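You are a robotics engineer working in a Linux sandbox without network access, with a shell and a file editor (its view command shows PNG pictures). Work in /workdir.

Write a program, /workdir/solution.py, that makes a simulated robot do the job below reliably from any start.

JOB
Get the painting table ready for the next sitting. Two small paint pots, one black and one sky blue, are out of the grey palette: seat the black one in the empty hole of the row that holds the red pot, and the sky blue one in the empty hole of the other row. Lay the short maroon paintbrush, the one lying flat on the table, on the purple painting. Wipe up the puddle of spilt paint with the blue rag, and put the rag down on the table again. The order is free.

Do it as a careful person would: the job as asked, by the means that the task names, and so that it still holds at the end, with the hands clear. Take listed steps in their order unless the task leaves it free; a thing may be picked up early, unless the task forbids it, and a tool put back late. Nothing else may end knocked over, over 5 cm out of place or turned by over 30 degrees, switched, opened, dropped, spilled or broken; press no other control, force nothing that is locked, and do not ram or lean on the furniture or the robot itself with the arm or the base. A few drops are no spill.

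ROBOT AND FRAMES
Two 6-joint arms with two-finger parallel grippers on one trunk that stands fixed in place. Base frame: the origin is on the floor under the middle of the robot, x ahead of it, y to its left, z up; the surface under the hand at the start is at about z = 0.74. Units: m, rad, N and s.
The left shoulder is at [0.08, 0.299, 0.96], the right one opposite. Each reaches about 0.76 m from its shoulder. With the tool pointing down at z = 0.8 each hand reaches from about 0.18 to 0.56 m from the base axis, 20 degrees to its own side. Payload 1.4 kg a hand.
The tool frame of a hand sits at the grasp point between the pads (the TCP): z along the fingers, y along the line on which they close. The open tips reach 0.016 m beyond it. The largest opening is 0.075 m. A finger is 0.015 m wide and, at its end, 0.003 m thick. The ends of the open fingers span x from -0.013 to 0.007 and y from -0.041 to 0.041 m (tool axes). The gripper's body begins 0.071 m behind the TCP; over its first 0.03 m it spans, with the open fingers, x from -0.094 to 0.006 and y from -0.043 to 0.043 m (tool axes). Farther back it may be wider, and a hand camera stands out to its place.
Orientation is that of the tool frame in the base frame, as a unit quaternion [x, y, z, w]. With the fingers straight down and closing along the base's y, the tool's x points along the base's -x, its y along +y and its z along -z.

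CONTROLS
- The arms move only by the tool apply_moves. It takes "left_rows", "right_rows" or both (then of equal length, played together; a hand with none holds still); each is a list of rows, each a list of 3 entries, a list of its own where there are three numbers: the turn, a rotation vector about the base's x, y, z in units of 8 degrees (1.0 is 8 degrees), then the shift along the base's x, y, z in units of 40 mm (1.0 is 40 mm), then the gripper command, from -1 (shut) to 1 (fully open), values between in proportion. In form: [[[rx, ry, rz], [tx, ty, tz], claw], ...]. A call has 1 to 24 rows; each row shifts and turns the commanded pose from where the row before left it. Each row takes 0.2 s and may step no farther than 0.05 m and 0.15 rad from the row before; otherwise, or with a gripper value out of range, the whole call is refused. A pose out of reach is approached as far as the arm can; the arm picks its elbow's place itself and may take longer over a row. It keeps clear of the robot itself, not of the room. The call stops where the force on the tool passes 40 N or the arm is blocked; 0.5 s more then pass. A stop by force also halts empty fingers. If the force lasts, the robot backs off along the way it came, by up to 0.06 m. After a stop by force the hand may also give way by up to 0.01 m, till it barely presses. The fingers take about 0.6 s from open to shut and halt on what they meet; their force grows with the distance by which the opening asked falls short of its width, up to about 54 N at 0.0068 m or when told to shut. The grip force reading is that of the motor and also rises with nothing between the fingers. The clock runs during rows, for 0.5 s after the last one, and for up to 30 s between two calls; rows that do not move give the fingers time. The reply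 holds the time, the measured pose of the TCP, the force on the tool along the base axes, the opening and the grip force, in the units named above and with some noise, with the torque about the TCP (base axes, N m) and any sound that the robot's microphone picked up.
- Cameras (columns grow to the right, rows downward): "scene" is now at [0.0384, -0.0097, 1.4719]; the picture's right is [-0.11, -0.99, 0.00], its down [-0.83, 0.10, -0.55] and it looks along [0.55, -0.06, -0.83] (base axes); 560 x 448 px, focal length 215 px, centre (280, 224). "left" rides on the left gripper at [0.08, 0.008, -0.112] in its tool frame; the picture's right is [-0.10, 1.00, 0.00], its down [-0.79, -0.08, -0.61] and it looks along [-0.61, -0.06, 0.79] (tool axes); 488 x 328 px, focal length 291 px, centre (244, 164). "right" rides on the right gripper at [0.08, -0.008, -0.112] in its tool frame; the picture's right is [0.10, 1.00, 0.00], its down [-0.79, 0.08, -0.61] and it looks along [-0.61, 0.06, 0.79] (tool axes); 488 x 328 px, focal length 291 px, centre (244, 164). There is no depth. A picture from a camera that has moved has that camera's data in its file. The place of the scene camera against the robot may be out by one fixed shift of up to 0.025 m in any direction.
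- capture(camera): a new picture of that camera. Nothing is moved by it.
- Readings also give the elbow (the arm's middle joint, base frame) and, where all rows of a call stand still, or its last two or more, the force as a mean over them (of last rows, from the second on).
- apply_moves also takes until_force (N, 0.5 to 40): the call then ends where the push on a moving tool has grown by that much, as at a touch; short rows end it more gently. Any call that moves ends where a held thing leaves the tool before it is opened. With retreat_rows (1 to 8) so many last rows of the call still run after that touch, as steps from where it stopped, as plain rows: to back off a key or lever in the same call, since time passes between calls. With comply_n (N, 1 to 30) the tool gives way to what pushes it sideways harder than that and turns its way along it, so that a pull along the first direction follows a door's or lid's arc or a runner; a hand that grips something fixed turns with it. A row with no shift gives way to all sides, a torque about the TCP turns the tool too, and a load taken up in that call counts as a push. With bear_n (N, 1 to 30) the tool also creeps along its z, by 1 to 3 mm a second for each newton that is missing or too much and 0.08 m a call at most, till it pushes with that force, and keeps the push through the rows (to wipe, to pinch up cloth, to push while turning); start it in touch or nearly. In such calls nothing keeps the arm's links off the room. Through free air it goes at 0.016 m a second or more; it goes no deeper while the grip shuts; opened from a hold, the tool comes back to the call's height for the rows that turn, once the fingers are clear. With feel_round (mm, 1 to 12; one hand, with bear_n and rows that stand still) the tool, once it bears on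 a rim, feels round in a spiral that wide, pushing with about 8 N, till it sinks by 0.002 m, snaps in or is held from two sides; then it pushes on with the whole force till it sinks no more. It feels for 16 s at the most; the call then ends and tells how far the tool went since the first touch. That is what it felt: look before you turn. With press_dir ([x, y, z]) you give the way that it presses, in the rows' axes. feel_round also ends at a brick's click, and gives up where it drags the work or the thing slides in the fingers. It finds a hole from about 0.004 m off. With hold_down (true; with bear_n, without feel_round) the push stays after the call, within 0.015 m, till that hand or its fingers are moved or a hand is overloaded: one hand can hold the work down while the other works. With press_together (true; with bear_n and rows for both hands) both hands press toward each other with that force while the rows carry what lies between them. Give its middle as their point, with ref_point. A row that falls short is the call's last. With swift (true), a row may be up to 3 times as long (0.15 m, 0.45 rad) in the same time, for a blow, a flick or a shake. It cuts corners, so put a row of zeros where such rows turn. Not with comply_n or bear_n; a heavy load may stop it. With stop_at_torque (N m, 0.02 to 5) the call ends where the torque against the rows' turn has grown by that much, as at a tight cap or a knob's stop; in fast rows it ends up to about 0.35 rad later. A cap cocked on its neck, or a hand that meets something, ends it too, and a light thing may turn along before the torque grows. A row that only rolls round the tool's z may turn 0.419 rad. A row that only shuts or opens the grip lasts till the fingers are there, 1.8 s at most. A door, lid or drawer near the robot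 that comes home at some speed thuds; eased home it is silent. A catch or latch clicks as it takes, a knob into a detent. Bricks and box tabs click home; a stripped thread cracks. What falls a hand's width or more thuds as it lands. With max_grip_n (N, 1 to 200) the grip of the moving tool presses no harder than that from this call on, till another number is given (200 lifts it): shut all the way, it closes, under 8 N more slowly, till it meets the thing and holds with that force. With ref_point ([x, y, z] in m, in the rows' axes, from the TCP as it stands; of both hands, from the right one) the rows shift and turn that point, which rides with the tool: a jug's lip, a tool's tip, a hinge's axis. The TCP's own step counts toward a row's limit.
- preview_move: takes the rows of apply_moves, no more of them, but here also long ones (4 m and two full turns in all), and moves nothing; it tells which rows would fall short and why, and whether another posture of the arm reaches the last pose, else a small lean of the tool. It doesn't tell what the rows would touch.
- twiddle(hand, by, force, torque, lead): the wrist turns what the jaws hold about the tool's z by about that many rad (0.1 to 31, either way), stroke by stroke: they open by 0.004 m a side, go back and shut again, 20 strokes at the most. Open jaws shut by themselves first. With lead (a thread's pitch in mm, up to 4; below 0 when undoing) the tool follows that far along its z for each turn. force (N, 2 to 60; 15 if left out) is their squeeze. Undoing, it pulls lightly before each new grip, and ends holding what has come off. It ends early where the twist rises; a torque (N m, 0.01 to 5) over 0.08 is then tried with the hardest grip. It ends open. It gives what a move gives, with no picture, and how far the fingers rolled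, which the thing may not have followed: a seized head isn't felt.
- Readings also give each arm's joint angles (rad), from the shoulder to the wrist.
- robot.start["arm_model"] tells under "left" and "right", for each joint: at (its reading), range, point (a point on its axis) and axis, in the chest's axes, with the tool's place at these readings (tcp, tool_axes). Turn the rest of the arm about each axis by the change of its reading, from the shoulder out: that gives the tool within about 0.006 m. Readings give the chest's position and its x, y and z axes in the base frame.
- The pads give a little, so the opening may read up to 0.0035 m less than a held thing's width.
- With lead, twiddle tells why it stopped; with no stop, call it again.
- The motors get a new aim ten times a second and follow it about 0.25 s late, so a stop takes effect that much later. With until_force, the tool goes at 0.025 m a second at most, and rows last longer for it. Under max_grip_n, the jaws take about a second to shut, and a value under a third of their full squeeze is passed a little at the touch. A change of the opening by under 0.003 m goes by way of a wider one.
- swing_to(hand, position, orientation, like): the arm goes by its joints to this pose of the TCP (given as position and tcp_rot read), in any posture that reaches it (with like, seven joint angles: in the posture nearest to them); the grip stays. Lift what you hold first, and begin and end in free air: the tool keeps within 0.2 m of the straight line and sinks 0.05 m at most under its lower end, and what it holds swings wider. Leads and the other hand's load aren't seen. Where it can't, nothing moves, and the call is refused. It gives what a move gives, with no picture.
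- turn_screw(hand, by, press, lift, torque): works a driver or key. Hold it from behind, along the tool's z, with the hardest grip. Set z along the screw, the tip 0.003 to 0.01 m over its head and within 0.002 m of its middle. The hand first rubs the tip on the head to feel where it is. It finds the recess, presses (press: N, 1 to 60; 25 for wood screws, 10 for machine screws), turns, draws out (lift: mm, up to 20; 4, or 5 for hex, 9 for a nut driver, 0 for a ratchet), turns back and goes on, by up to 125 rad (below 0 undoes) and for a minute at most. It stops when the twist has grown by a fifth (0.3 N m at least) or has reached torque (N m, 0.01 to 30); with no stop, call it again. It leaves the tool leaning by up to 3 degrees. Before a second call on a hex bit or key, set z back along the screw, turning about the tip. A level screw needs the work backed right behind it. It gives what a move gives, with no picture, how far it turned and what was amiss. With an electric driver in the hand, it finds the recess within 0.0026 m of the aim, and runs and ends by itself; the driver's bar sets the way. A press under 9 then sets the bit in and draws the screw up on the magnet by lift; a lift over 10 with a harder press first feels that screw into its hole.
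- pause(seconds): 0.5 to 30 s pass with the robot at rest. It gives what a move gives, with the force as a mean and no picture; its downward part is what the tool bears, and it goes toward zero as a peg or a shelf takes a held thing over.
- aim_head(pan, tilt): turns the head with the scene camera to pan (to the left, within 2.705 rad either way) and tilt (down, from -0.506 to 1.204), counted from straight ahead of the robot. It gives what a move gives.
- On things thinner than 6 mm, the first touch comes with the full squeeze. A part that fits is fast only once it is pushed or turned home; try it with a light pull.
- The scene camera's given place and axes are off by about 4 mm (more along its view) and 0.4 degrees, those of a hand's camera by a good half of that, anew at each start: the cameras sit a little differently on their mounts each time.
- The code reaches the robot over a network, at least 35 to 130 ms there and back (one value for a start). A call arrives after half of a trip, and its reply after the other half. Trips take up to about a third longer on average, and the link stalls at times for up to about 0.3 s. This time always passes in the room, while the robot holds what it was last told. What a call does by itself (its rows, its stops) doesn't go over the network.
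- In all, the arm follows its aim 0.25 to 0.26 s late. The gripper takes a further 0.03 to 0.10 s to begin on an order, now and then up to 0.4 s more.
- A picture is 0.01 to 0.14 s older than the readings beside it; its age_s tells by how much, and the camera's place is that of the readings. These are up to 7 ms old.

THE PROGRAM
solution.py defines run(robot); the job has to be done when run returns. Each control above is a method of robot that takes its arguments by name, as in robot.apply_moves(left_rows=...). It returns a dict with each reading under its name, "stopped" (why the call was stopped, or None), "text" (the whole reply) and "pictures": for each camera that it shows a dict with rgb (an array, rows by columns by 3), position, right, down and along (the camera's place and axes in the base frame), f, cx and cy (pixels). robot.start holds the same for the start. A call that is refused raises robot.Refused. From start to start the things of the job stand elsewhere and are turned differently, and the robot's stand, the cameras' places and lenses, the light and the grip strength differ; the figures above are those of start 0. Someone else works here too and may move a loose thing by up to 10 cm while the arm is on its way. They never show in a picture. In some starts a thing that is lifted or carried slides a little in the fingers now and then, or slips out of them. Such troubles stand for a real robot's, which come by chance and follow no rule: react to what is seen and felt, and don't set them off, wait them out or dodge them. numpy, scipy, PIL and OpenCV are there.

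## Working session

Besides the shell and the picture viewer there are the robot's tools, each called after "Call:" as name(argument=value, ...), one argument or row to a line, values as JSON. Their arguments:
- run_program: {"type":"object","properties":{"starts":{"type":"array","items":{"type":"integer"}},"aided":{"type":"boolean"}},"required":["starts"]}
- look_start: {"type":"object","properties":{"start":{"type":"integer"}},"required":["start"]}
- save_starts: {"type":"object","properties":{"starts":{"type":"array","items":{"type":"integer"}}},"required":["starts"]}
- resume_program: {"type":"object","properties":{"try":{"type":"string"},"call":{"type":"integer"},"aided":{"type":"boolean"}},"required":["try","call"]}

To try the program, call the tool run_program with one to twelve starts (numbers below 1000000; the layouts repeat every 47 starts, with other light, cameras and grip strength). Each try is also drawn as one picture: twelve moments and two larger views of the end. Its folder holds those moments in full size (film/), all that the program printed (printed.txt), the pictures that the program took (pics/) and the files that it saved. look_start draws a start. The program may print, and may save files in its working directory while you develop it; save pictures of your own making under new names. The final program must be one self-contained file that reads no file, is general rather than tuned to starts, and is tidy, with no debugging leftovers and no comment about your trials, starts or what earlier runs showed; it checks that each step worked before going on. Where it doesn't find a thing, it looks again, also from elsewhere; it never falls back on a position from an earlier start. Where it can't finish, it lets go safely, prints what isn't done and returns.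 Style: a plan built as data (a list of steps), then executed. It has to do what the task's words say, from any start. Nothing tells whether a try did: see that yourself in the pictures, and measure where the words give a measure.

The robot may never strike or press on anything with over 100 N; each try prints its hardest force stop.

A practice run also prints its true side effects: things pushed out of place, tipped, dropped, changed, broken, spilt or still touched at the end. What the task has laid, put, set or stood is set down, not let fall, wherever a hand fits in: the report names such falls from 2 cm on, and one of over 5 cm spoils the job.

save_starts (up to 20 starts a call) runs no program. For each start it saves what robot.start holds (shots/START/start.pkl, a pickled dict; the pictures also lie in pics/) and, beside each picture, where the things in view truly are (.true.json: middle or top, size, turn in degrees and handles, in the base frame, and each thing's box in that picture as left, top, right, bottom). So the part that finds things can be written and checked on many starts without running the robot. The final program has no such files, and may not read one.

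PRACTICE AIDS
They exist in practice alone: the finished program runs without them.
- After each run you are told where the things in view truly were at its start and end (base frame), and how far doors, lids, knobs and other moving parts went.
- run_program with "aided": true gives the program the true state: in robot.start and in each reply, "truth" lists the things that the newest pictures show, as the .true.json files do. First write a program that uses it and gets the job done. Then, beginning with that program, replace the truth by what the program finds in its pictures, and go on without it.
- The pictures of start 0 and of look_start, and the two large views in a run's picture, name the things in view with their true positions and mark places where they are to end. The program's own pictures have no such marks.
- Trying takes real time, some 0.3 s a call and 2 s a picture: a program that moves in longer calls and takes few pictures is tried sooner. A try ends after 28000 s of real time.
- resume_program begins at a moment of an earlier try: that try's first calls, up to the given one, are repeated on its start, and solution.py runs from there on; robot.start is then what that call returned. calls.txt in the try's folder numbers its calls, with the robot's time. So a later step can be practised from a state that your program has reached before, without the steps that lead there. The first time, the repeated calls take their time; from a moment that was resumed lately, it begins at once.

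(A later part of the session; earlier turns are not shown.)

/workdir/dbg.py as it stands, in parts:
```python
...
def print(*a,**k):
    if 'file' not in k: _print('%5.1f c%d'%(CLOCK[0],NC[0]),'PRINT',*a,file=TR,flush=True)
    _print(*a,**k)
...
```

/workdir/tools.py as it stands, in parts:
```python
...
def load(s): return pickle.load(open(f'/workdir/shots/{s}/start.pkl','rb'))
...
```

```bash
cd /workdir; cat runs/014_start12/trace.txt; cat ov.py
```

```text
 21.1 c10    camoff None
 21.1 c10  p1 palette [0.4 -2.2 -0.7][-18.2 8.6 3.0] 3 340 309
 21.1 c10 shift [9.0 -5.7 8.1]
 31.5 c15 PLAN pot [497.0 -1.0 755.0] [637.9 -63.2 765.5] 1.48 right h0.60 t0.77 l0.00 h-0.11 t0.77 l0.00
 47.7 c19  p3 pot [478.3 -12.6 759.9][-4.5 -2.3] 1.15 96 52
 50.6 c22 settle [468.8 -19.1 783.0] err [0.1 0.5 1.0] lag [-3.3 -2.0 1.5]
 50.6 c23  p4 pot None 1.09 96 36
 50.6 c23 PRINT seat the black pot in the red pot's row: the pot is no longer where it was seen
 52.7 c24 grip right 0.070 -> 0.0703 0.2 [468.7 -18.6 784.2]
 62.6 c30 PLAN pot [497.0 -1.0 755.0] [638.8 -62.7 765.5] 1.49 right h0.60 t0.77 l0.00 h-0.11 t0.77 l0.00
 78.8 c34  p6 pot [504.4 5.5 745.9][1.2 0.2] 1.13 96 70
 82.1 c37 settle [494.8 -1.0 769.0] err [1.6 1.1 0.7] lag [1.4 0.9 0.9]
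 82.1 c38  p7 pot [505.7 7.0 747.0][1.8 0.6] 1.24 96 71
 84.2 c40 settle [501.7 4.3 753.4] err [2.6 2.5 2.8] lag [0.8 1.5 3.2]
 84.2 c41  p8 pot [520.3 15.8 743.7][0.8 0.0] 1.22 96 64
 85.2 c42 settle [516.2 13.1 750.1] err [0.0 0.3 0.4] lag [0.8 1.8 3.6]
 85.2 c43  p9 pot [520.2 14.1 744.8][1.0 -0.3] 1.13 96 74
 88.3 c44 grip right 0.000 -> 0.034 17.4 [516.1 14.6 751.1]
 89.3 c46    held [2.0 0.0 6.9] [-39.8 -1.0 -41.2] 67 60 tcp [511.1 12.4 776.8]
 92.0 c48    held [1.5 0.0 6.6] [-40.7 -1.0 -40.4] 68 55 tcp [634.0 -61.4 801.0]
 92.0 c48  p11 palette [0.4 -2.0 -1.0][-4.1 -2.5 5.9] 2 344 297
 96.8 c50 settle [638.8 -60.2 778.8] err [3.3 2.3 2.1] lag [0.2 3.1 3.2]
 96.8 c51    held [1.5 0.0 6.6] [-40.7 -1.0 -40.4] 68 46 tcp [642.1 -57.9 780.9]
 96.8 c51  p12 palette [0.3 -1.9 -1.0][-3.9 -3.0 5.7] 2 345 296
 98.9 c52 settle [638.6 -59.6 774.9] err [0.5 0.0 -1.0] lag [0.7 3.1 2.2]
 98.9 c53    held [1.5 0.0 6.6] [-40.7 -1.0 -40.4] 67 50 tcp [639.1 -59.6 773.9]
 98.9 c53  p13 palette [0.2 -1.8 -1.1][-3.7 -2.8 5.3] 0 325 275
103.6 c57 touch [638.5 -59.8 767.9] err [0.7 -0.1 -0.7] lag [1.7 2.8 7.5] f 1.7
103.6 c58    held [1.6 0.0 7.0] [-40.4 -1.0 -40.6] 68 54 tcp [639.2 -59.9 767.2]
103.6 c58  p14 palette [0.4 -1.8 -1.0][-3.6 -3.0 5.8] 2 285 222
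106.3 c59 grip right 0.045 -> 0.0451 0.1 [639.6 -59.8 766.5]
108.4 c62  p15 palette [0.3 -1.9 -1.4][-2.5 -5.5 4.7] 0 306 241
108.4 c62  p15 pot None 0.76 96 38
108.4 c62 PRINT seat the black pot in the red pot's row: the pot is not in its hole
111.7 c63 grip right 0.070 -> 0.0702 0.1 [625.6 -61.2 782.8]
121.4 c69 PLAN pot [631.7 -63.2 763.5] [635.5 -65.6 765.5] 1.79 right h-0.01 t0.77 l0.00 h-0.11 t0.77 l0.00
134.6 c73  p17 palette [0.5 -1.9 0.2][-7.4 -5.6 5.9] 0 318 245
134.6 c73  p17 pot [610.7 -59.0 759.1][-2.7 5.2] 0.68 96 52
134.6 c73 PRINT seat the black pot in the red pot's row: the pot is not in its hole
138.3 c74 grip right 0.070 -> 0.0699 0.1 [617.7 -62.2 805.4]
148.0 c80 PLAN pot [403.0 -77.0 755.0] [605.1 -94.4 765.5] 1.32 right h0.58 t0.56 l0.00 h-0.04 t0.56 l0.00
165.5 c84  p19 pot [405.1 -74.0 747.8][2.1 0.1] 1.29 96 94
168.0 c86 settle [398.0 -78.6 772.3] err [-0.6 -1.5 2.1] lag [-3.5 -1.9 1.2]
168.0 c87  p20 pot [407.8 -74.3 748.2][2.2 0.2] 1.29 96 96
170.1 c89 settle [405.0 -76.1 755.6] err [2.8 1.2 0.3] lag [0.9 -0.5 1.6]
170.1 c90  p21 pot [407.6 -74.2 748.9][2.2 0.1] 1.24 96 95
173.2 c91 grip right 0.000 -> 0.0353 16.2 [407.9 -74.9 756.0]
174.2 c93    held [1.6 0.0 7.7] [-35.1 -1.4 -45.2] 67 62 tcp [403.6 -76.2 786.0]
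177.5 c95    held [1.4 0.0 7.4] [-34.7 -1.4 -45.6] 67 66 tcp [603.2 -93.4 803.7]
177.5 c95  p23 palette [0.2 -1.8 0.2][-5.2 -5.6 4.2] 2 279 215
182.3 c97 settle [608.0 -89.3 781.6] err [2.5 0.9 1.9] lag [-0.7 -0.3 3.8]
182.3 c98    held [1.5 0.0 7.6] [-34.2 -1.4 -46.0] 67 58 tcp [610.5 -88.4 783.5]
182.3 c98  p24 palette [0.5 -2.0 -0.0][-4.8 -7.9 4.7] 1 218 173
185.5 c100 settle [607.4 -87.1 777.4] err [-2.0 -1.3 -7.1] lag [0.9 -1.7 0.9]
185.5 c101    held [1.3 0.0 8.0] [-35.4 -1.4 -45.0] 67 54 tcp [605.4 -88.4 770.3]
185.5 c101  p25 palette [0.4 -2.2 -0.2][-4.3 -7.8 4.4] 1 159 121
185.5 c101 touch [606.9 -87.2 770.4] err [-1.5 -1.2 -0.1] lag [0.9 -1.7 0.9] f 1.0
185.5 c102    held [1.3 0.0 8.1] [-35.4 -1.4 -45.0] 67 51 tcp [605.4 -88.4 770.3]
185.5 c102  p26 palette [0.5 -2.2 -0.3][-4.1 -7.8 4.2] 4 156 118
189.9 c103 grip right 0.045 -> 0.0452 0.1 [603.6 -89.1 769.5]
192.0 c106  p27 palette [0.4 -1.7 0.2][-4.4 -7.7 3.7] 1 180 129
192.0 c106  p27 pot [604.3 -94.6 758.5][-0.7 -0.5] 1.21 96 93
202.2 c111 laid? False [533.3 -70.8 744.5] h0.61 L200 0.45 [-66.3 -263.5]
202.2 c111 PLAN brush [533.3 -70.8 744.5] h0.61 L200 on [388.8 -408.3 744.0] h0.78 L349 ('right', np.float64(0.61), 0.25, 0.0, 0.0)
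215.8 c115  p29 brush [531.3 -68.1 744.5] h0.64 L200 0.43 [580.9 -31.3 744.5] h0.64 L183
217.3 c117  p30 brush [530.8 -67.4 744.5] h0.64 L200 0.44 [576.8 -33.4 744.5] h0.64 L189
222.7 c123 touch [529.4 -68.4 755.4] err [0.4 -0.1 -0.1] lag [3.8 -2.0 13.9] f 3.9
226.5 c125 grip right 0.000 -> 0.0063 31.9 [528.2 -66.0 755.4]
236.2 c130 settle [415.1 -451.8 767.4] err [4.3 -1.9 9.0] lag [2.8 -1.7 3.6]
242.8 c138 touch [415.1 -451.8 759.4] err [0.5 -0.6 -0.6] lag [2.6 -2.7 10.0] f 5.4
245.4 c140 grip right 0.022 -> 0.0218 0.2 [418.3 -454.3 759.5]
253.9 c146 laid? True [439.9 -451.0 744.5] h0.52 L200 0.45 [81.3 50.0]
253.9 c146 PLAN pinch left 0.88 [693.8 68.7 757.0] h-0.32 t0.85 l0.00
253.9 c146 PLAN wipe 0.40 h-0.33 t0.50 l0.00 1639 [557.5 126.7 744.5]
253.9 c146 PLAN wipe 1.27 h0.71 t0.80 l0.00 1639 [557.5 126.7 744.5]
268.2 c150 PRINT wipe up the puddle and put the rag down: the rag is no longer where it was seen
270.0 c151 grip left 0.064 -> 0.0638 0.1 [693.6 65.8 810.9]
280.0 c157 laid? True [439.9 -451.0 744.5] h0.52 L200 0.45 [81.3 50.1]
280.0 c157 PLAN pinch left 0.86 [693.8 68.7 757.0] h-0.32 t0.85 l0.00
280.0 c157 PLAN wipe 0.40 h-0.33 t0.50 l0.00 1639 [557.5 126.7 744.5]
280.0 c157 PLAN wipe 1.27 h0.71 t0.80 l0.00 1639 [557.5 126.7 744.5]
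293.6 c161 PRINT wipe up the puddle and put the rag down: the rag is no longer where it was seen
295.2 c162 grip left 0.064 -> 0.064 0.0 [693.3 66.0 811.9]
304.9 c168 laid? True [439.9 -451.1 744.5] h0.52 L200 0.45 [81.3 50.0]
304.9 c168 PLAN pinch left 0.88 [693.8 68.7 757.0] h-0.32 t0.85 l0.00
304.9 c168 PLAN wipe 0.40 h-0.33 t0.50 l0.00 1639 [557.5 126.7 744.5]
304.9 c168 PLAN wipe 1.27 h0.71 t0.80 l0.00 1639 [557.5 126.7 744.5]
318.2 c172 PRINT wipe up the puddle and put the rag down: the rag is no longer where it was seen
319.8 c173 grip left 0.064 -> 0.0641 0.0 [694.2 65.3 815.0]
329.5 c179 laid? True [439.9 -451.0 744.5] h0.52 L200 0.45 [81.3 50.1]
329.5 c179 laid? True [439.9 -451.0 744.5] h0.52 L200 0.45 [81.3 50.1]
329.5 c179 PRINT Not done: seat the black pot in the red pot's row; wipe up the puddle and put the rag down
import sys,glob,cv2,numpy as np
from tools import grid
run=glob.glob(f'/workdir/runs/{sys.argv[1]}')[0]; ims=[]
for k in sys.argv[2].split(','):
    f=f'{run}/ov_{int(k):03d}.jpg'; im=cv2.imread(f)
    if im is None:
        import pickle; L=[r for t,r in pickle.load(open(run+'/log.pkl','rb')) if t=='shot']; p=list(L[int(k)]['pictures'].values())[0]['rgb']; im=cv2.resize(p,None,fx=2,fy=2,interpolation=cv2.INTER_CUBIC)[...,::-1]
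        if p.shape[0]<400: im=im[::-1,::-1]
    im=np.ascontiguousarray(im[170:656,190:790] if im.shape[0]<800 else im[200:686,180:900]); cv2.putText(im,k,(4,20),0,.7,(0,255,0),2); ims.append(im)
cv2.imwrite('/workdir/tmp/a.png',grid(ims,3))
```

View /workdir/runs/014_start12/film.png

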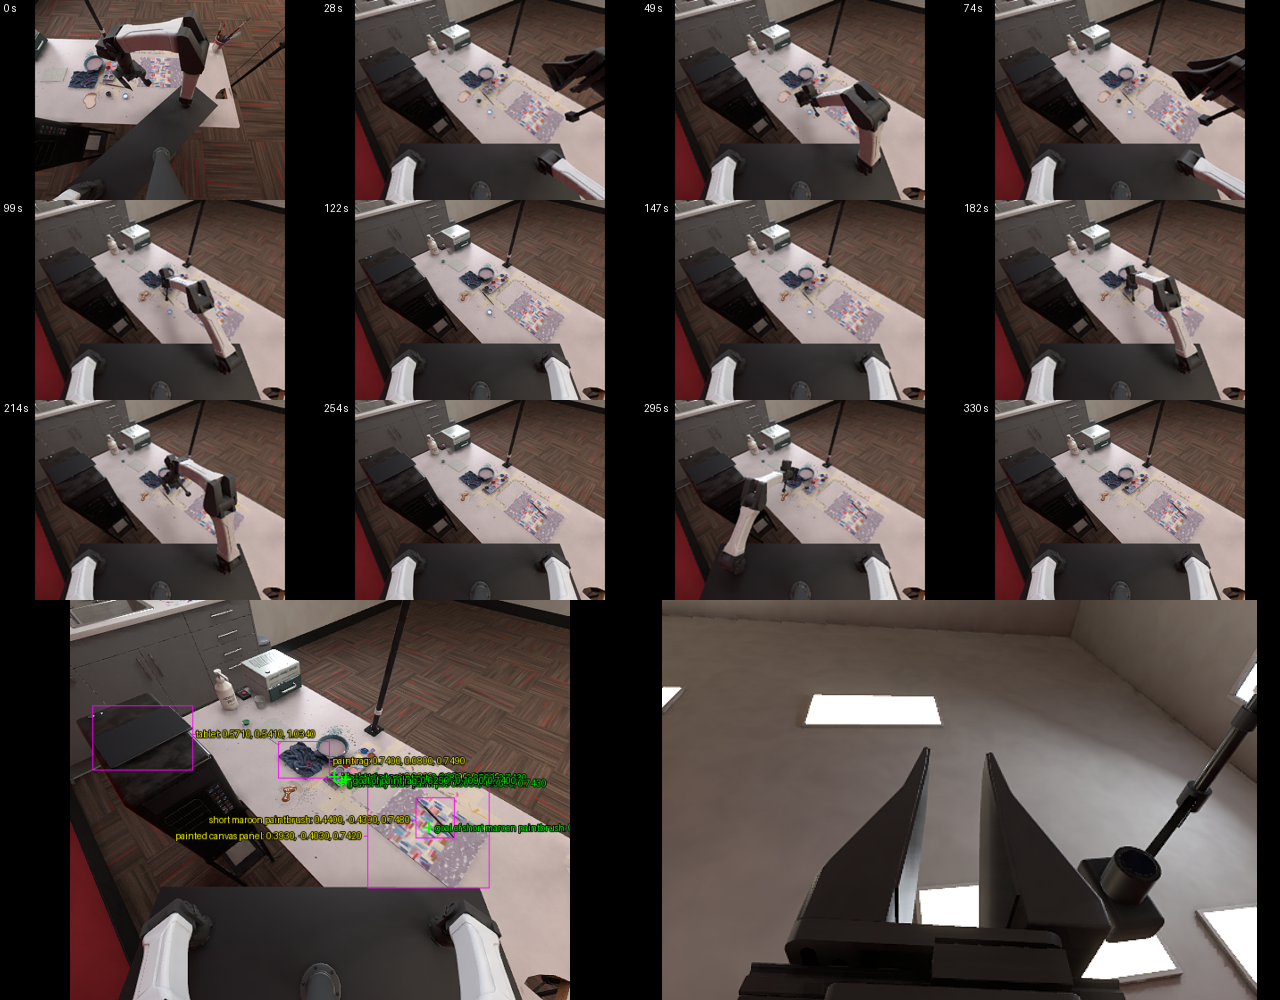

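```bash
cd /workdir && python ov.py '014_start12' 3,4,6,7,8,9,10,13,14; cat runs/014_start12/printed.txt | head; grep -il spil runs/*/*.txt | head
```

```text
seat the black pot in the red pot's row: the pot is no longer where it was seen
seat the black pot in the red pot's row: the pot is not in its hole
seat the black pot in the red pot's row: the pot is not in its hole
wipe up the puddle and put the rag down: the rag is no longer where it was seen
wipe up the puddle and put the rag down: the rag is no longer where it was seen
wipe up the puddle and put the rag down: the rag is no longer where it was seen
Not done: seat the black pot in the red pot's row; wipe up the puddle and put the rag down
```

View /workdir/tmp/a.png

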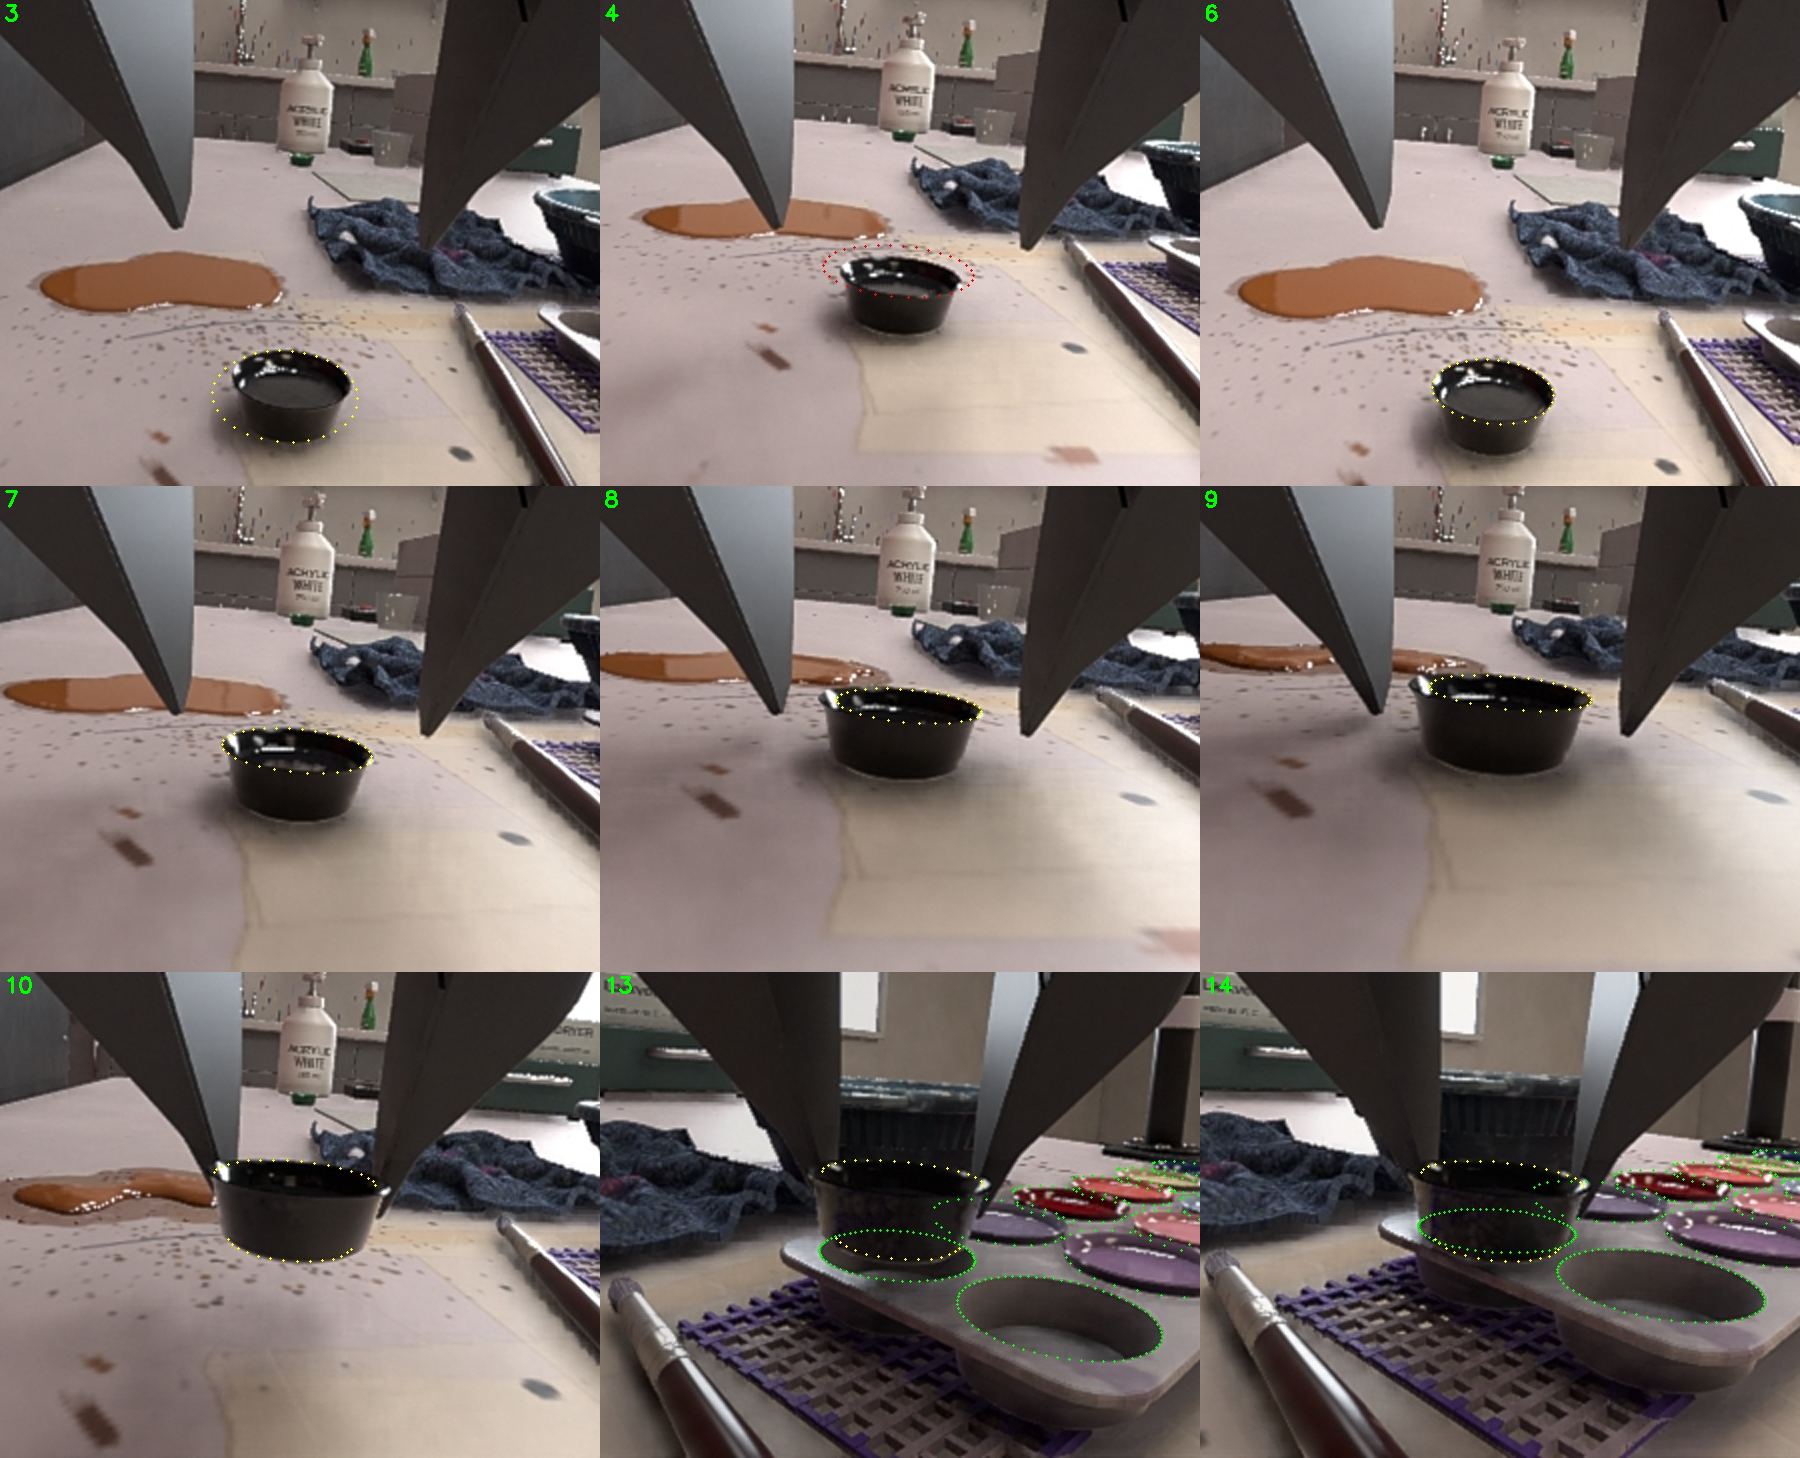

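```bash
cd /workdir && python ov.py '014_start12' 15,17,19,20,21,22,25,27,29; ls runs/014_start12; cat runs/014_start1/trace.txt
```

```text
calls.txt
film
film.png
log.pkl
ov_001.jpg
ov_003.jpg
ov_004.jpg
ov_006.jpg
ov_007.jpg
ov_008.jpg
ov_009.jpg
ov_010.jpg
ov_011.jpg
ov_012.jpg
ov_013.jpg
ov_014.jpg
ov_015.jpg
ov_017.jpg
ov_019.jpg
ov_020.jpg
ov_021.jpg
ov_022.jpg
ov_023.jpg
ov_024.jpg
ov_025.jpg
ov_026.jpg
ov_027.jpg
ov_029.jpg
ov_030.jpg
pics
printed.txt
solution.py
trace.txt
 20.0 c10    camoff None
 20.0 c10  p1 palette [-1.7 1.7 -0.0][-12.0 11.5 1.4] 3 368 288
 20.0 c10 shift [11.2 -10.9 -2.7]
 28.9 c15 PLAN pot [205.0 373.0 755.0] [493.1 360.8 765.5] 2.64 left h1.17 t-0.35 l0.00 h-1.46 t-0.35 l0.00
 28.9 c15 PLAN pot [205.0 373.0 755.0] [321.3 341.3 755.0] 1.63 left h1.17 t-0.35 l0.00 h-0.04 t-0.35 l0.00
 47.1 c19  p3 pot [195.3 380.1 748.5][-0.1 -0.1] 1.17 96 91
 49.8 c22 settle [198.0 386.3 773.4] err [8.3 1.7 48.5] lag [17.0 2.5 57.3]
 49.8 c23  p4 pot [195.1 380.0 748.2][0.2 -0.3] 1.15 96 89
 50.8 c24 PRINT seat the black pot in the red pot's row: the left arm was stopped: None
 52.2 c25 grip left 0.070 -> 0.0698 0.1 [204.7 386.9 820.5]
 60.7 c31 PLAN pot [205.0 373.0 755.0] [496.9 360.5 765.5] 2.64 left h1.17 t-0.35 l0.00 h1.74 t-0.35 l0.00
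 60.7 c31 PLAN pot [205.0 373.0 755.0] [321.3 341.3 755.0] 1.63 left h1.17 t-0.35 l0.00 h-0.04 t-0.35 l0.00
 78.3 c35  p6 pot [195.2 379.9 748.4][-0.1 -0.1] 1.17 96 91
 81.0 c38 settle [197.9 386.1 773.3] err [8.5 1.5 47.2] lag [17.3 -0.0 55.9]
 81.0 c39  p7 pot [195.0 379.9 748.4][0.1 -0.1] 1.14 96 91
 82.0 c40 PRINT seat the black pot in the red pot's row: the left arm was stopped: None
 83.5 c41 grip left 0.070 -> 0.0701 0.1 [206.1 387.1 820.1]
 92.1 c47 PLAN pot [205.0 373.0 755.0] [493.4 361.0 765.5] 2.65 left h1.17 t-0.35 l0.00 h-1.46 t-0.35 l0.00
 92.1 c47 PLAN pot [205.0 373.0 755.0] [321.3 341.3 755.0] 1.63 left h1.17 t-0.35 l0.00 h-0.04 t-0.35 l0.00
108.9 c51  p9 pot [195.4 379.8 747.8][-0.1 -0.2] 1.18 96 92
111.6 c54 PRINT seat the black pot in the red pot's row: the left arm was stopped: None
113.0 c55 grip left 0.070 -> 0.0698 0.0 [204.3 386.4 821.0]
121.5 c61 PLAN pot [307.0 203.0 755.0] [492.5 319.9 765.5] 0.72 left h-0.37 t0.07 l0.00 h0.75 t0.07 l0.00
138.5 c65  p11 pot [307.7 201.2 755.3][-2.3 -0.6] 1.25 96 96
141.1 c67 settle [307.4 201.3 781.3] err [0.3 0.6 -0.0] lag [0.5 -3.0 1.5]
141.1 c68  p12 pot [304.9 201.3 756.0][-0.1 0.2] 1.28 96 84
142.3 c69 settle [305.3 201.2 764.0] err [-0.2 1.0 -0.5] lag [0.3 -2.0 0.9]
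142.3 c70  p13 pot [305.4 199.1 754.1][-2.6 -0.9] 1.28 96 81
145.3 c71 grip left 0.000 -> 0.0347 16.3 [302.8 203.3 762.2]
146.3 c73    held [-0.6 -0.0 9.5] [-2.4 -2.0 -57.2] 54 31 tcp [299.6 205.4 793.7]
149.9 c75    held [-6.0 0.0 9.1] [-4.5 -2.0 -57.1] 57 57 tcp [489.4 315.1 803.6]
149.9 c75  p15 palette [-1.8 0.3 0.1][0.4 -0.3 1.7] 0 83 76
154.5 c77 settle [487.7 316.4 786.1] err [0.3 0.3 -0.6] lag [-0.2 -2.6 3.3]
154.5 c78    held [-5.8 0.0 9.5] [-6.3 -2.0 -56.9] 58 57 tcp [488.0 316.7 785.5]
154.5 c78  p16 palette [-1.6 0.8 0.2][0.7 -0.4 1.7] 0 68 58
156.7 c79 settle [488.0 316.8 782.5] err [0.9 0.0 1.7] lag [0.7 -2.6 5.1]
156.7 c80    held [-6.5 0.0 9.0] [-6.4 -2.0 -56.9] 57 47 tcp [488.9 316.8 784.2]
156.7 c80  p17 palette [-1.8 0.9 0.3][0.6 -0.5 1.8] 5 65 57
161.2 c84 touch [487.7 316.4 774.3] err [0.5 0.4 -1.8] lag [1.0 -2.3 5.4] f 0.9
161.2 c85    held [-5.9 0.0 9.3] [-5.1 -2.0 -57.0] 58 57 tcp [488.2 316.8 772.5]
161.2 c85  p18 palette None 3 36 29
161.2 c85 PRINT seat the sky blue pot in the other row: the palette is not where it was seen
167.9 c88 settle [305.1 202.2 771.5] err [1.5 -1.7 4.6] lag [-0.4 -1.2 2.0]
173.8 c95 touch [305.1 202.2 763.5] err [0.3 0.1 -2.2] lag [0.3 -2.1 8.2] f 8.8
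176.5 c97 grip left 0.047 -> 0.047 0.0 [305.3 202.3 762.2]
185.9 c103 PLAN pot [311.0 207.0 755.0] [494.8 319.0 765.5] 0.72 left h-0.35 t0.07 l0.00 h0.74 t0.07 l0.00
202.8 c107  p20 pot [311.9 204.2 755.6][-2.5 -1.0] 1.23 96 96
206.0 c110 settle [311.6 204.4 781.7] err [-0.4 0.0 -0.1] lag [-1.4 -3.3 2.0]
206.0 c111  p21 pot [309.4 203.4 755.8][-0.8 0.4] 1.28 96 86
207.3 c112 settle [309.8 203.2 763.8] err [1.1 0.2 0.1] lag [-0.3 -3.1 2.0]
207.3 c113  p22 pot [310.0 200.4 752.4][-1.0 1.0] 1.25 96 79
208.4 c114 settle [310.4 200.3 760.5] err [0.2 1.1 -0.5] lag [-0.1 -2.0 1.5]
208.4 c115  p23 pot [309.3 199.8 753.1][-1.3 1.2] 1.19 96 79
211.4 c116 grip left 0.000 -> 0.0347 15.9 [308.4 201.0 758.2]
212.4 c118    held [-3.1 0.0 6.6] [-3.3 0.4 -57.2] 56 49 tcp [304.6 202.7 789.3]
215.9 c120    held [-3.0 0.0 5.8] [-4.4 0.4 -57.1] 55 46 tcp [488.7 313.3 799.4]
215.9 c120  p25 palette [-1.3 0.7 -0.0][2.6 -0.7 1.0] 3 76 71
219.8 c121 settle [489.8 318.1 783.6] err [0.9 -0.5 1.8] lag [-2.4 -3.7 2.8]
219.8 c122    held [-3.3 0.0 5.5] [-4.6 0.4 -57.1] 55 43 tcp [490.7 317.6 785.4]
219.8 c122  p26 palette [-1.8 0.9 0.0][2.5 -0.9 1.8] 5 67 61
222.8 c124 settle [489.9 318.2 778.5] err [-1.3 -0.5 -2.7] lag [-1.1 -4.6 1.5]
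222.8 c125    held [-3.3 0.0 5.5] [-4.6 0.4 -57.1] 56 38 tcp [488.6 317.7 775.8]
222.8 c125  p27 palette None 4 31 24
222.8 c125 PRINT seat the sky blue pot in the other row: the palette is not where it was seen
229.4 c128 settle [310.6 201.4 768.0] err [2.0 -1.4 5.2] lag [-0.2 -1.9 2.3]
235.1 c135 touch [310.6 201.4 760.0] err [0.5 -0.5 -0.7] lag [0.4 -3.5 9.4] f 9.7
237.8 c137 grip left 0.046 -> 0.0463 0.1 [311.0 200.5 760.2]
247.3 c143 PLAN pot [313.0 207.0 755.0] [495.4 317.9 765.5] 0.72 left h-0.35 t0.07 l0.00 h0.74 t0.07 l0.00
261.9 c147  p29 pot [314.6 204.3 756.0][-2.1 -1.0] 1.23 96 95
265.2 c150 settle [314.4 204.5 782.0] err [0.4 0.1 -0.3] lag [-1.3 -3.8 0.6]
265.2 c151  p30 pot [312.4 204.1 756.2][-0.5 0.0] 1.29 96 87
266.6 c152 settle [312.8 204.0 764.2] err [0.3 0.1 1.6] lag [-1.0 -3.7 2.2]
266.6 c153  p31 pot [312.6 202.1 754.3][-2.6 -0.8] 1.27 96 83
267.7 c154 settle [312.9 202.0 762.4] err [-0.0 1.6 -0.4] lag [-1.1 -2.1 1.8]
267.7 c155  p32 pot [313.0 200.7 753.0][-2.4 0.4] 1.25 96 79
270.7 c156 grip left 0.000 -> 0.0345 17.4 [311.3 204.3 760.4]
271.8 c158    held [-2.9 0.0 8.8] [-3.2 -0.6 -57.2] 55 52 tcp [307.6 205.9 792.0]
275.2 c160    held [-2.9 0.0 8.8] [-3.2 -0.6 -57.2] 56 41 tcp [490.2 312.7 802.0]
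275.2 c160  p34 palette [-1.2 0.7 -0.0][2.7 -2.0 0.8] 1 79 73
279.8 c162 settle [490.1 317.9 786.8] err [-0.8 -0.2 -1.0] lag [-0.7 -3.3 3.6]
279.8 c163    held [-2.9 0.0 8.8] [-3.2 -0.6 -57.2] 56 33 tcp [489.3 317.7 785.8]
279.8 c163  p35 palette [-1.7 0.8 0.1][2.4 -2.1 2.0] 1 67 58
282.1 c164 settle [490.5 318.1 781.7] err [0.3 -0.1 1.3] lag [-0.5 -3.4 4.9]
282.1 c165    held [-2.9 0.0 8.8] [-3.2 -0.6 -57.2] 57 36 tcp [490.8 318.0 783.0]
282.1 c165  p36 palette [-1.9 0.7 0.2][2.9 -2.0 2.2] 1 69 58
285.8 c168 touch [490.0 318.2 773.9] err [-0.8 -0.3 -0.3] lag [-0.5 -3.6 4.5] f 1.3
285.8 c169    held [-2.9 0.0 8.8] [-3.2 -0.6 -57.2] 56 38 tcp [489.2 317.9 773.6]
285.8 c169  p37 palette None 4 34 27
285.8 c169 PRINT seat the sky blue pot in the other row: the palette is not where it was seen
292.4 c172 settle [312.9 203.6 770.0] err [2.7 -1.7 4.3] lag [-0.4 -1.0 1.2]
299.0 c180 touch [312.9 203.6 762.0] err [0.7 -0.4 -2.6] lag [0.7 -2.6 10.3] f 9.8
301.7 c182 grip left 0.046 -> 0.0465 0.0 [313.3 203.4 760.2]
311.1 c188 laid? False [252.6 19.6 744.5] h0.53 L200 0.45 [-269.5 -136.6]
311.1 c188 PLAN brush [252.6 19.6 744.5] h0.53 L200 on [710.5 36.3 744.0] h0.75 L349 ('left', np.float64(0.53), -0.25, 0.0, 0.0)
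331.0 c192  p39 brush [256.2 13.4 744.5] h0.52 L200 0.45 [271.1 22.0 744.5] h0.52 L154
332.4 c194  p40 brush [255.7 14.2 744.5] h0.52 L200 0.45 [261.7 17.7 744.5] h0.52 L122
336.9 c199 touch [258.9 16.1 754.9] err [-0.6 -0.6 3.3] lag [-1.6 -4.9 9.4] f 6.0
340.5 c201 grip left 0.000 -> 0.0064 51.2 [260.4 13.6 758.6]
350.3 c206 settle [661.8 13.4 765.4] err [2.2 0.1 5.3] lag [-1.3 -5.4 9.2]
352.0 c208 touch [661.8 13.4 757.4] err [6.5 -2.1 13.5] lag [5.0 -8.1 15.4] f 1.8
354.6 c210 grip left 0.022 -> 0.0219 0.1 [672.5 8.6 775.9]
365.6 c216 laid? True [680.3 9.6 744.5] h1.53 L200 0.45 [65.8 70.5]
365.6 c216 PLAN pinch left -0.36 [466.3 526.2 757.0] h0.51 t-0.00 l0.00
365.6 c216 PLAN wipe 0.08 h0.52 t-0.10 l0.00 1602 [304.3 440.0 744.5]
379.4 c221 settle [466.3 526.2 769.0] err [1.0 0.7 1.2] lag [-2.1 -1.2 5.0]
385.3 c228 touch [466.3 526.2 757.0] err [0.6 0.4 1.8] lag [-0.5 -0.3 14.6] f 5.2
387.9 c229 grip left 0.000 -> 0.0052 60.7 [466.5 527.3 757.6]
387.9 c229 PLAN wipe 0.08 h0.52 t-0.10 l0.00 1602 [304.3 440.0 744.5]
402.5 c238 touch [305.3 439.7 757.0] err [-0.3 -0.2 0.1] lag [-1.3 -1.1 9.1] f 6.7
434.1 c245 stroke 105 [251.3 439.7 753.5] err [7.2 10.6 4.4] w 0.0052 f 4.5
439.8 c248 settle [466.9 526.6 766.8] err [1.1 0.1 5.9] lag [-1.6 2.5 6.6]
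445.6 c255 touch [466.9 526.6 758.8] err [0.2 -0.5 -0.5] lag [-2.4 0.7 13.2] f 2.9
452.8 c257 grip left 0.052 -> 0.0522 0.1 [466.5 525.7 760.5]
457.9 c261  p43 paint left 0
464.1 c265 laid? True [680.3 9.6 744.5] h1.53 L200 0.45 [65.8 70.5]
464.1 c265 laid? True [680.3 9.6 744.5] h1.53 L200 0.45 [65.8 70.5]
464.1 c265 PRINT Not done: seat the black pot in the red pot's row; seat the sky blue pot in the other row
```

View /workdir/tmp/a.png

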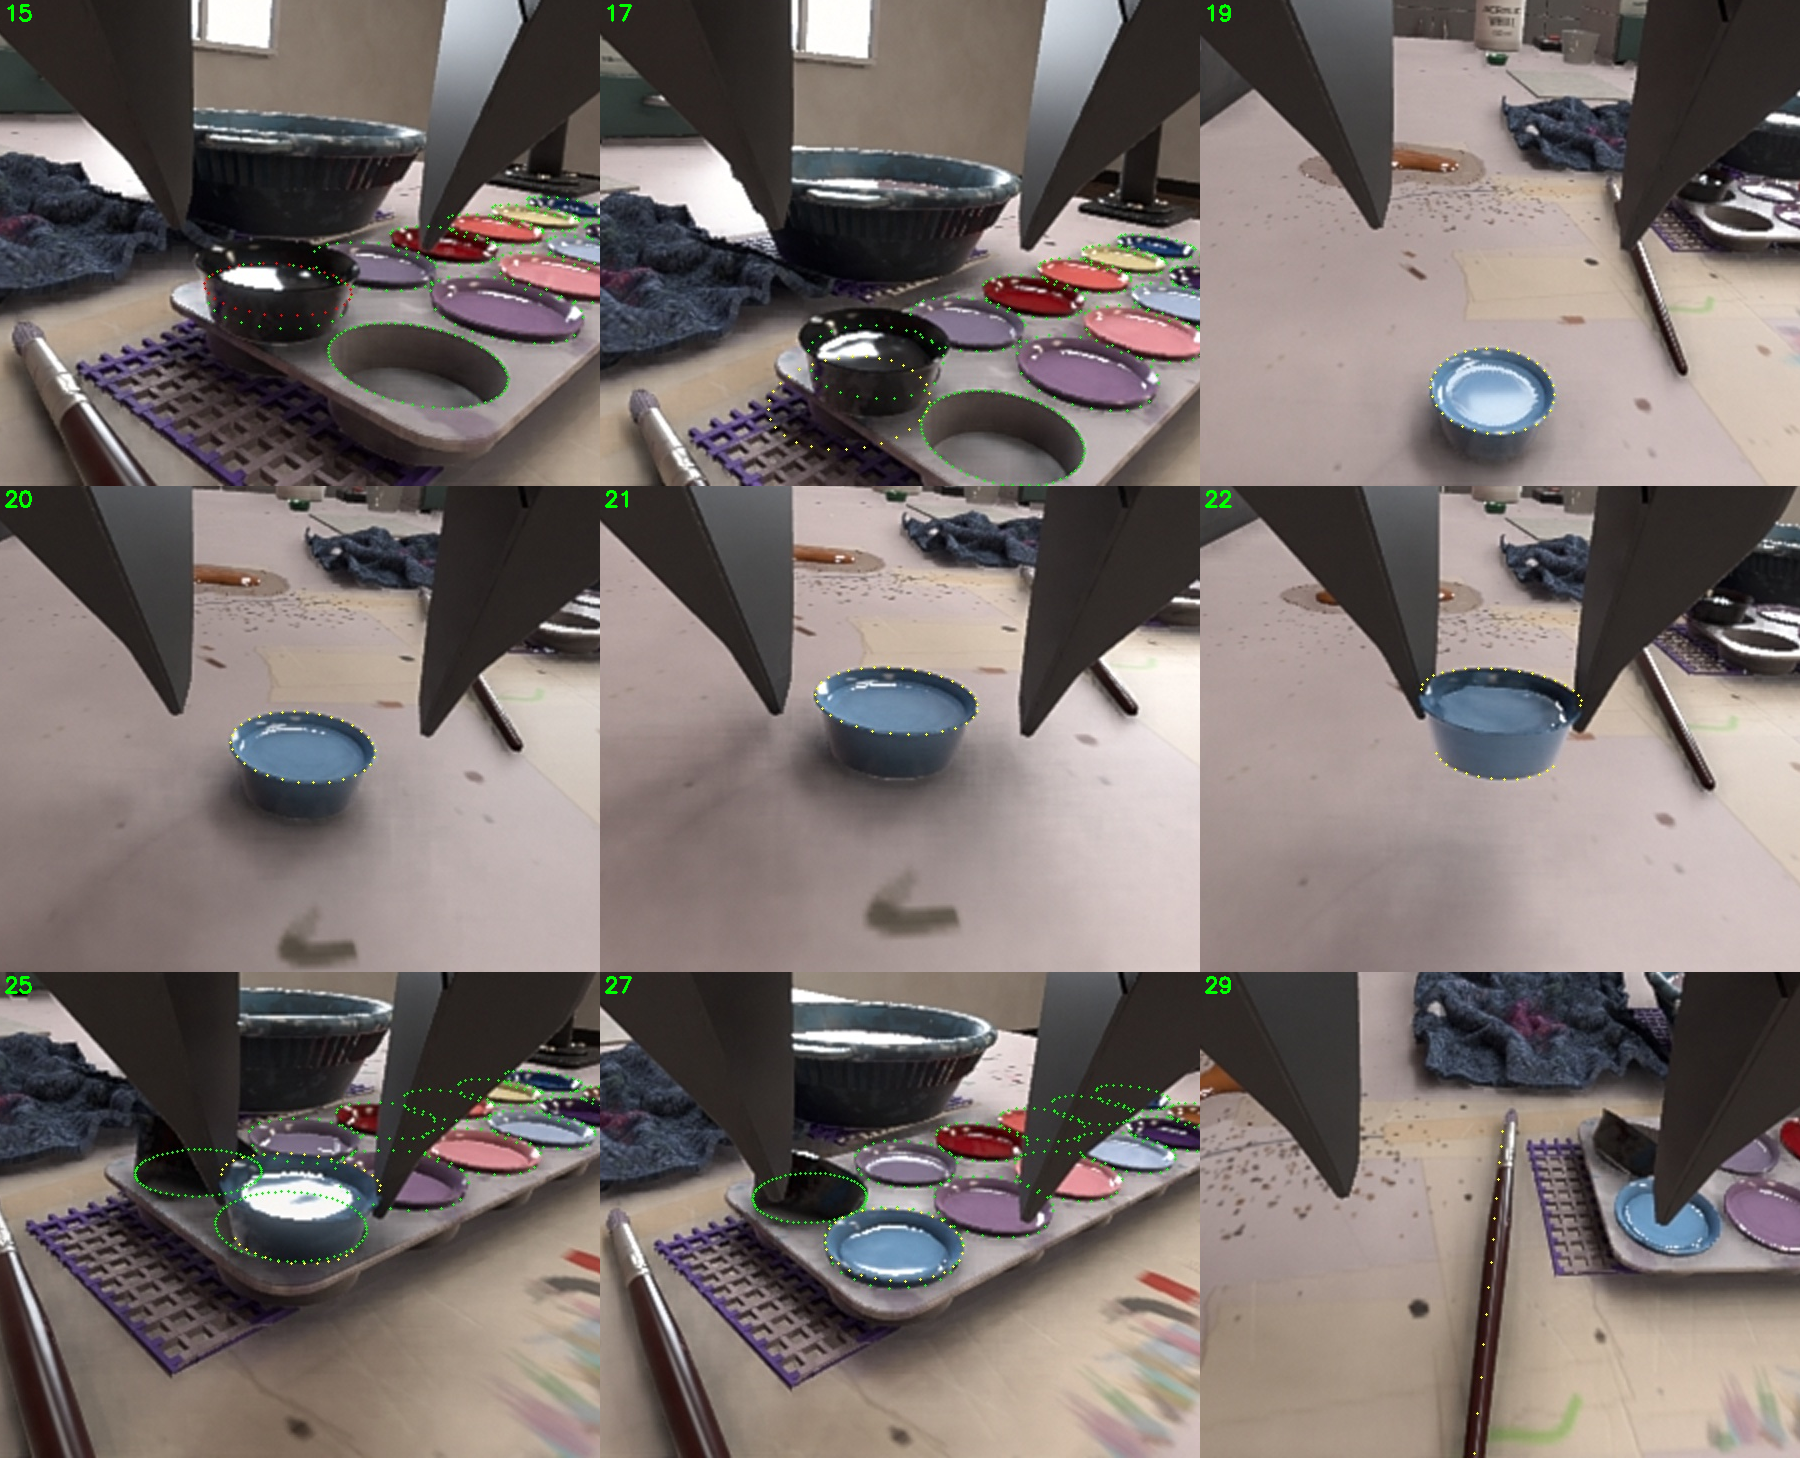

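```bash
cd /workdir && sed -n 22,28p runs/014_start1/calls.txt | cut -c1-600; python - <<'E'
import pickle
L=pickle.load(open('runs/014_start1/log.pkl','rb'))
for i in (17,19,20,21,23):
    print(i,L[i][0],L[i][1]['text'][:900].replace('\n',' | '))
    print()
E
```

```text
22 49.8 s apply_moves
23 49.9 s capture
24 50.8 s apply_moves
25 52.2 s apply_moves
26 53.3 s apply_moves
27 54.3 s apply_moves
28 58.6 s apply_moves
17 move clock: 47.1 | left_position: [0.2114, 0.3888, 0.8242] | left_tcp_rot: [-0.54, 0.824, -0.093, -0.143] | left_ft_force: [-1.2, -1.1, 2.3] | left_torque: [-0.03, 0.05, -0.07] | left_gripper_width: 0.0582 | left_finger_force: 0.0 | left_joint angles: [-0.75, 0.314, 0.0, 2.262, 0.881, 1.438, 0.387] | left_elbow: [0.1318, 0.3673, 1.2092] | right_position: [0.2675, -0.4426, 1.2766] | right_tcp_rot: [0.209, 0.674, -0.212, 0.676] | right_ft_force: [-0.4, 0.6, -0.3] | right_torque: [-0.01, 0.0, -0.03] | right_gripper_width: 0.0753 | right_finger_force: 0.0 | right_joint angles: [-0.595, -0.799, 0.0, 1.838, 0.529, 1.581, -0.003] | right_elbow: [-0.077, -0.2054, 1.1424] | left joints allow a turn about the tool's z of: [2.618, -0.524] | chest position: [0.0001, 0.0, 0.96] | chest axes: [[1.0, 0.0, 0.0], [0.0, 1.0, 0.0], [0.0, 0.0, 1.0]] | head pan, tilt: [0.0, 1.0]

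19 move clock: 48.1 | left_position: [0.2066, 0.388, 0.8229] | left_tcp_rot: [-0.542, 0.822, -0.095, -0.147] | left_ft_force: [2.0, 0.4, -0.3] | left_torque: [-0.02, 0.04, 0.03] | left_gripper_width: 0.0582 | left_finger_force: 0.0 | left_joint angles: [-0.764, 0.312, 0.0, 2.276, 0.878, 1.44, 0.38] | left_elbow: [0.134, 0.3704, 1.2088] | left hand out of reach, approached as far as the arm can: row 1 (row 1: the arm would meet the robot's body; short by 0.006 m and 0.0 rad) | right_position: [0.2675, -0.4426, 1.2766] | right_tcp_rot: [0.209, 0.674, -0.212, 0.676] | right_ft_force: [0.0, 0.8, 0.1] | right_torque: [0.0, 0.03, -0.05] | right_gripper_width: 0.0753 | right_finger_force: 0.1 | right_joint angles: [-0.595, -0.799, 0.0, 1.838, 0.529, 1.581, -0.003] | right_elbow: [-0.077, -0.2054, 1.1424] | left joints allow a turn about the tool's z of: [2.618, -0.349] | chest position: [0.0001, 0.0, 0.96] | chest axes: [[1.0, 0.0, 0.0], [0.

20 move clock: 49.0 | left_position: [0.2057, 0.3879, 0.8223] | left_tcp_rot: [-0.543, 0.821, -0.095, -0.147] | left_ft_force: [1.2, 0.7, 0.7] | left_torque: [-0.02, 0.04, 0.06] | left_gripper_width: 0.0582 | left_finger_force: 0.0 | left_joint angles: [-0.768, 0.314, 0.0, 2.279, 0.876, 1.44, 0.379] | left_elbow: [0.134, 0.3704, 1.2088] | left hand out of reach, approached as far as the arm can: row 1 (row 1: the arm would meet the robot's body; short by 0.009 m and 0.0 rad) | right_position: [0.2675, -0.4426, 1.2766] | right_tcp_rot: [0.209, 0.674, -0.212, 0.676] | right_ft_force: [-0.9, 0.9, -0.2] | right_torque: [-0.02, 0.02, -0.04] | right_gripper_width: 0.0753 | right_finger_force: 0.1 | right_joint angles: [-0.595, -0.799, 0.0, 1.838, 0.529, 1.581, -0.003] | right_elbow: [-0.077, -0.2054, 1.1424] | left joints allow a turn about the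 tool's z of: [2.618, 0.0] | chest position: [0.0001, 0.0, 0.96] | chest axes: [[1.0, 0.0, 0.0], [

21 move clock: 49.8 | left_position: [0.2063, 0.388, 0.8219] | left_tcp_rot: [-0.543, 0.822, -0.095, -0.145] | left_ft_force: [1.0, 0.7, 2.0] | left_torque: [-0.02, 0.07, -0.02] | left_gripper_width: 0.0582 | left_finger_force: 0.1 | left_joint angles: [-0.766, 0.314, 0.0, 2.279, 0.871, 1.438, 0.38] | left_elbow: [0.134, 0.3704, 1.2088] | left hand out of reach, approached as far as the arm can: row 1 (row 1: the arm would meet the robot's body; short by 0.006 m and 0.0 rad) | right_position: [0.2675, -0.4426, 1.2766] | right_tcp_rot: [0.21, 0.674, -0.212, 0.675] | right_ft_force: [0.6, 0.7, 0.7] | right_torque: [0.0, 0.03, -0.07] | right_gripper_width: 0.0753 | right_finger_force: 0.0 | right_joint angles: [-0.595, -0.799, 0.0, 1.838, 0.529, 1.581, -0.003] | right_elbow: [-0.077, -0.2054, 1.1424] | left joints allow a turn about the tool's z of: [2.443, 0.0] | chest position: [0.0001, 0.0, 0.96] | chest axes: [[1.0, 0.0, 0.0], [0.0, 

23 move clock: 50.8 | left_position: [0.2061, 0.3882, 0.8219] | left_tcp_rot: [-0.543, 0.821, -0.095, -0.145] | left_ft_force: [0.2, -0.3, 1.5] | left_torque: [-0.03, 0.02, 0.02] | left_gripper_width: 0.0582 | left_finger_force: 0.1 | left_joint angles: [-0.768, 0.314, 0.0, 2.279, 0.871, 1.44, 0.379] | left_elbow: [0.134, 0.3704, 1.2088] | left hand out of reach, approached as far as the arm can: row 1 (row 1: the arm would meet the robot's body; short by 0.009 m and 0.0 rad) | right_position: [0.2675, -0.4426, 1.2766] | right_tcp_rot: [0.21, 0.674, -0.212, 0.675] | right_ft_force: [0.7, 0.9, -0.4] | right_torque: [-0.01, 0.03, -0.08] | right_gripper_width: 0.0753 | right_finger_force: 0.0 | right_joint angles: [-0.595, -0.799, 0.0, 1.838, 0.529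, 1.581, -0.003] | right_elbow: [-0.077, -0.2054, 1.1424] | left joints allow a turn about the tool's z of: [2.443, 0.0] | chest position: [0.0001, 0.0, 0.96] | chest axes: [[1.0, 0.0, 0.0], [0
```

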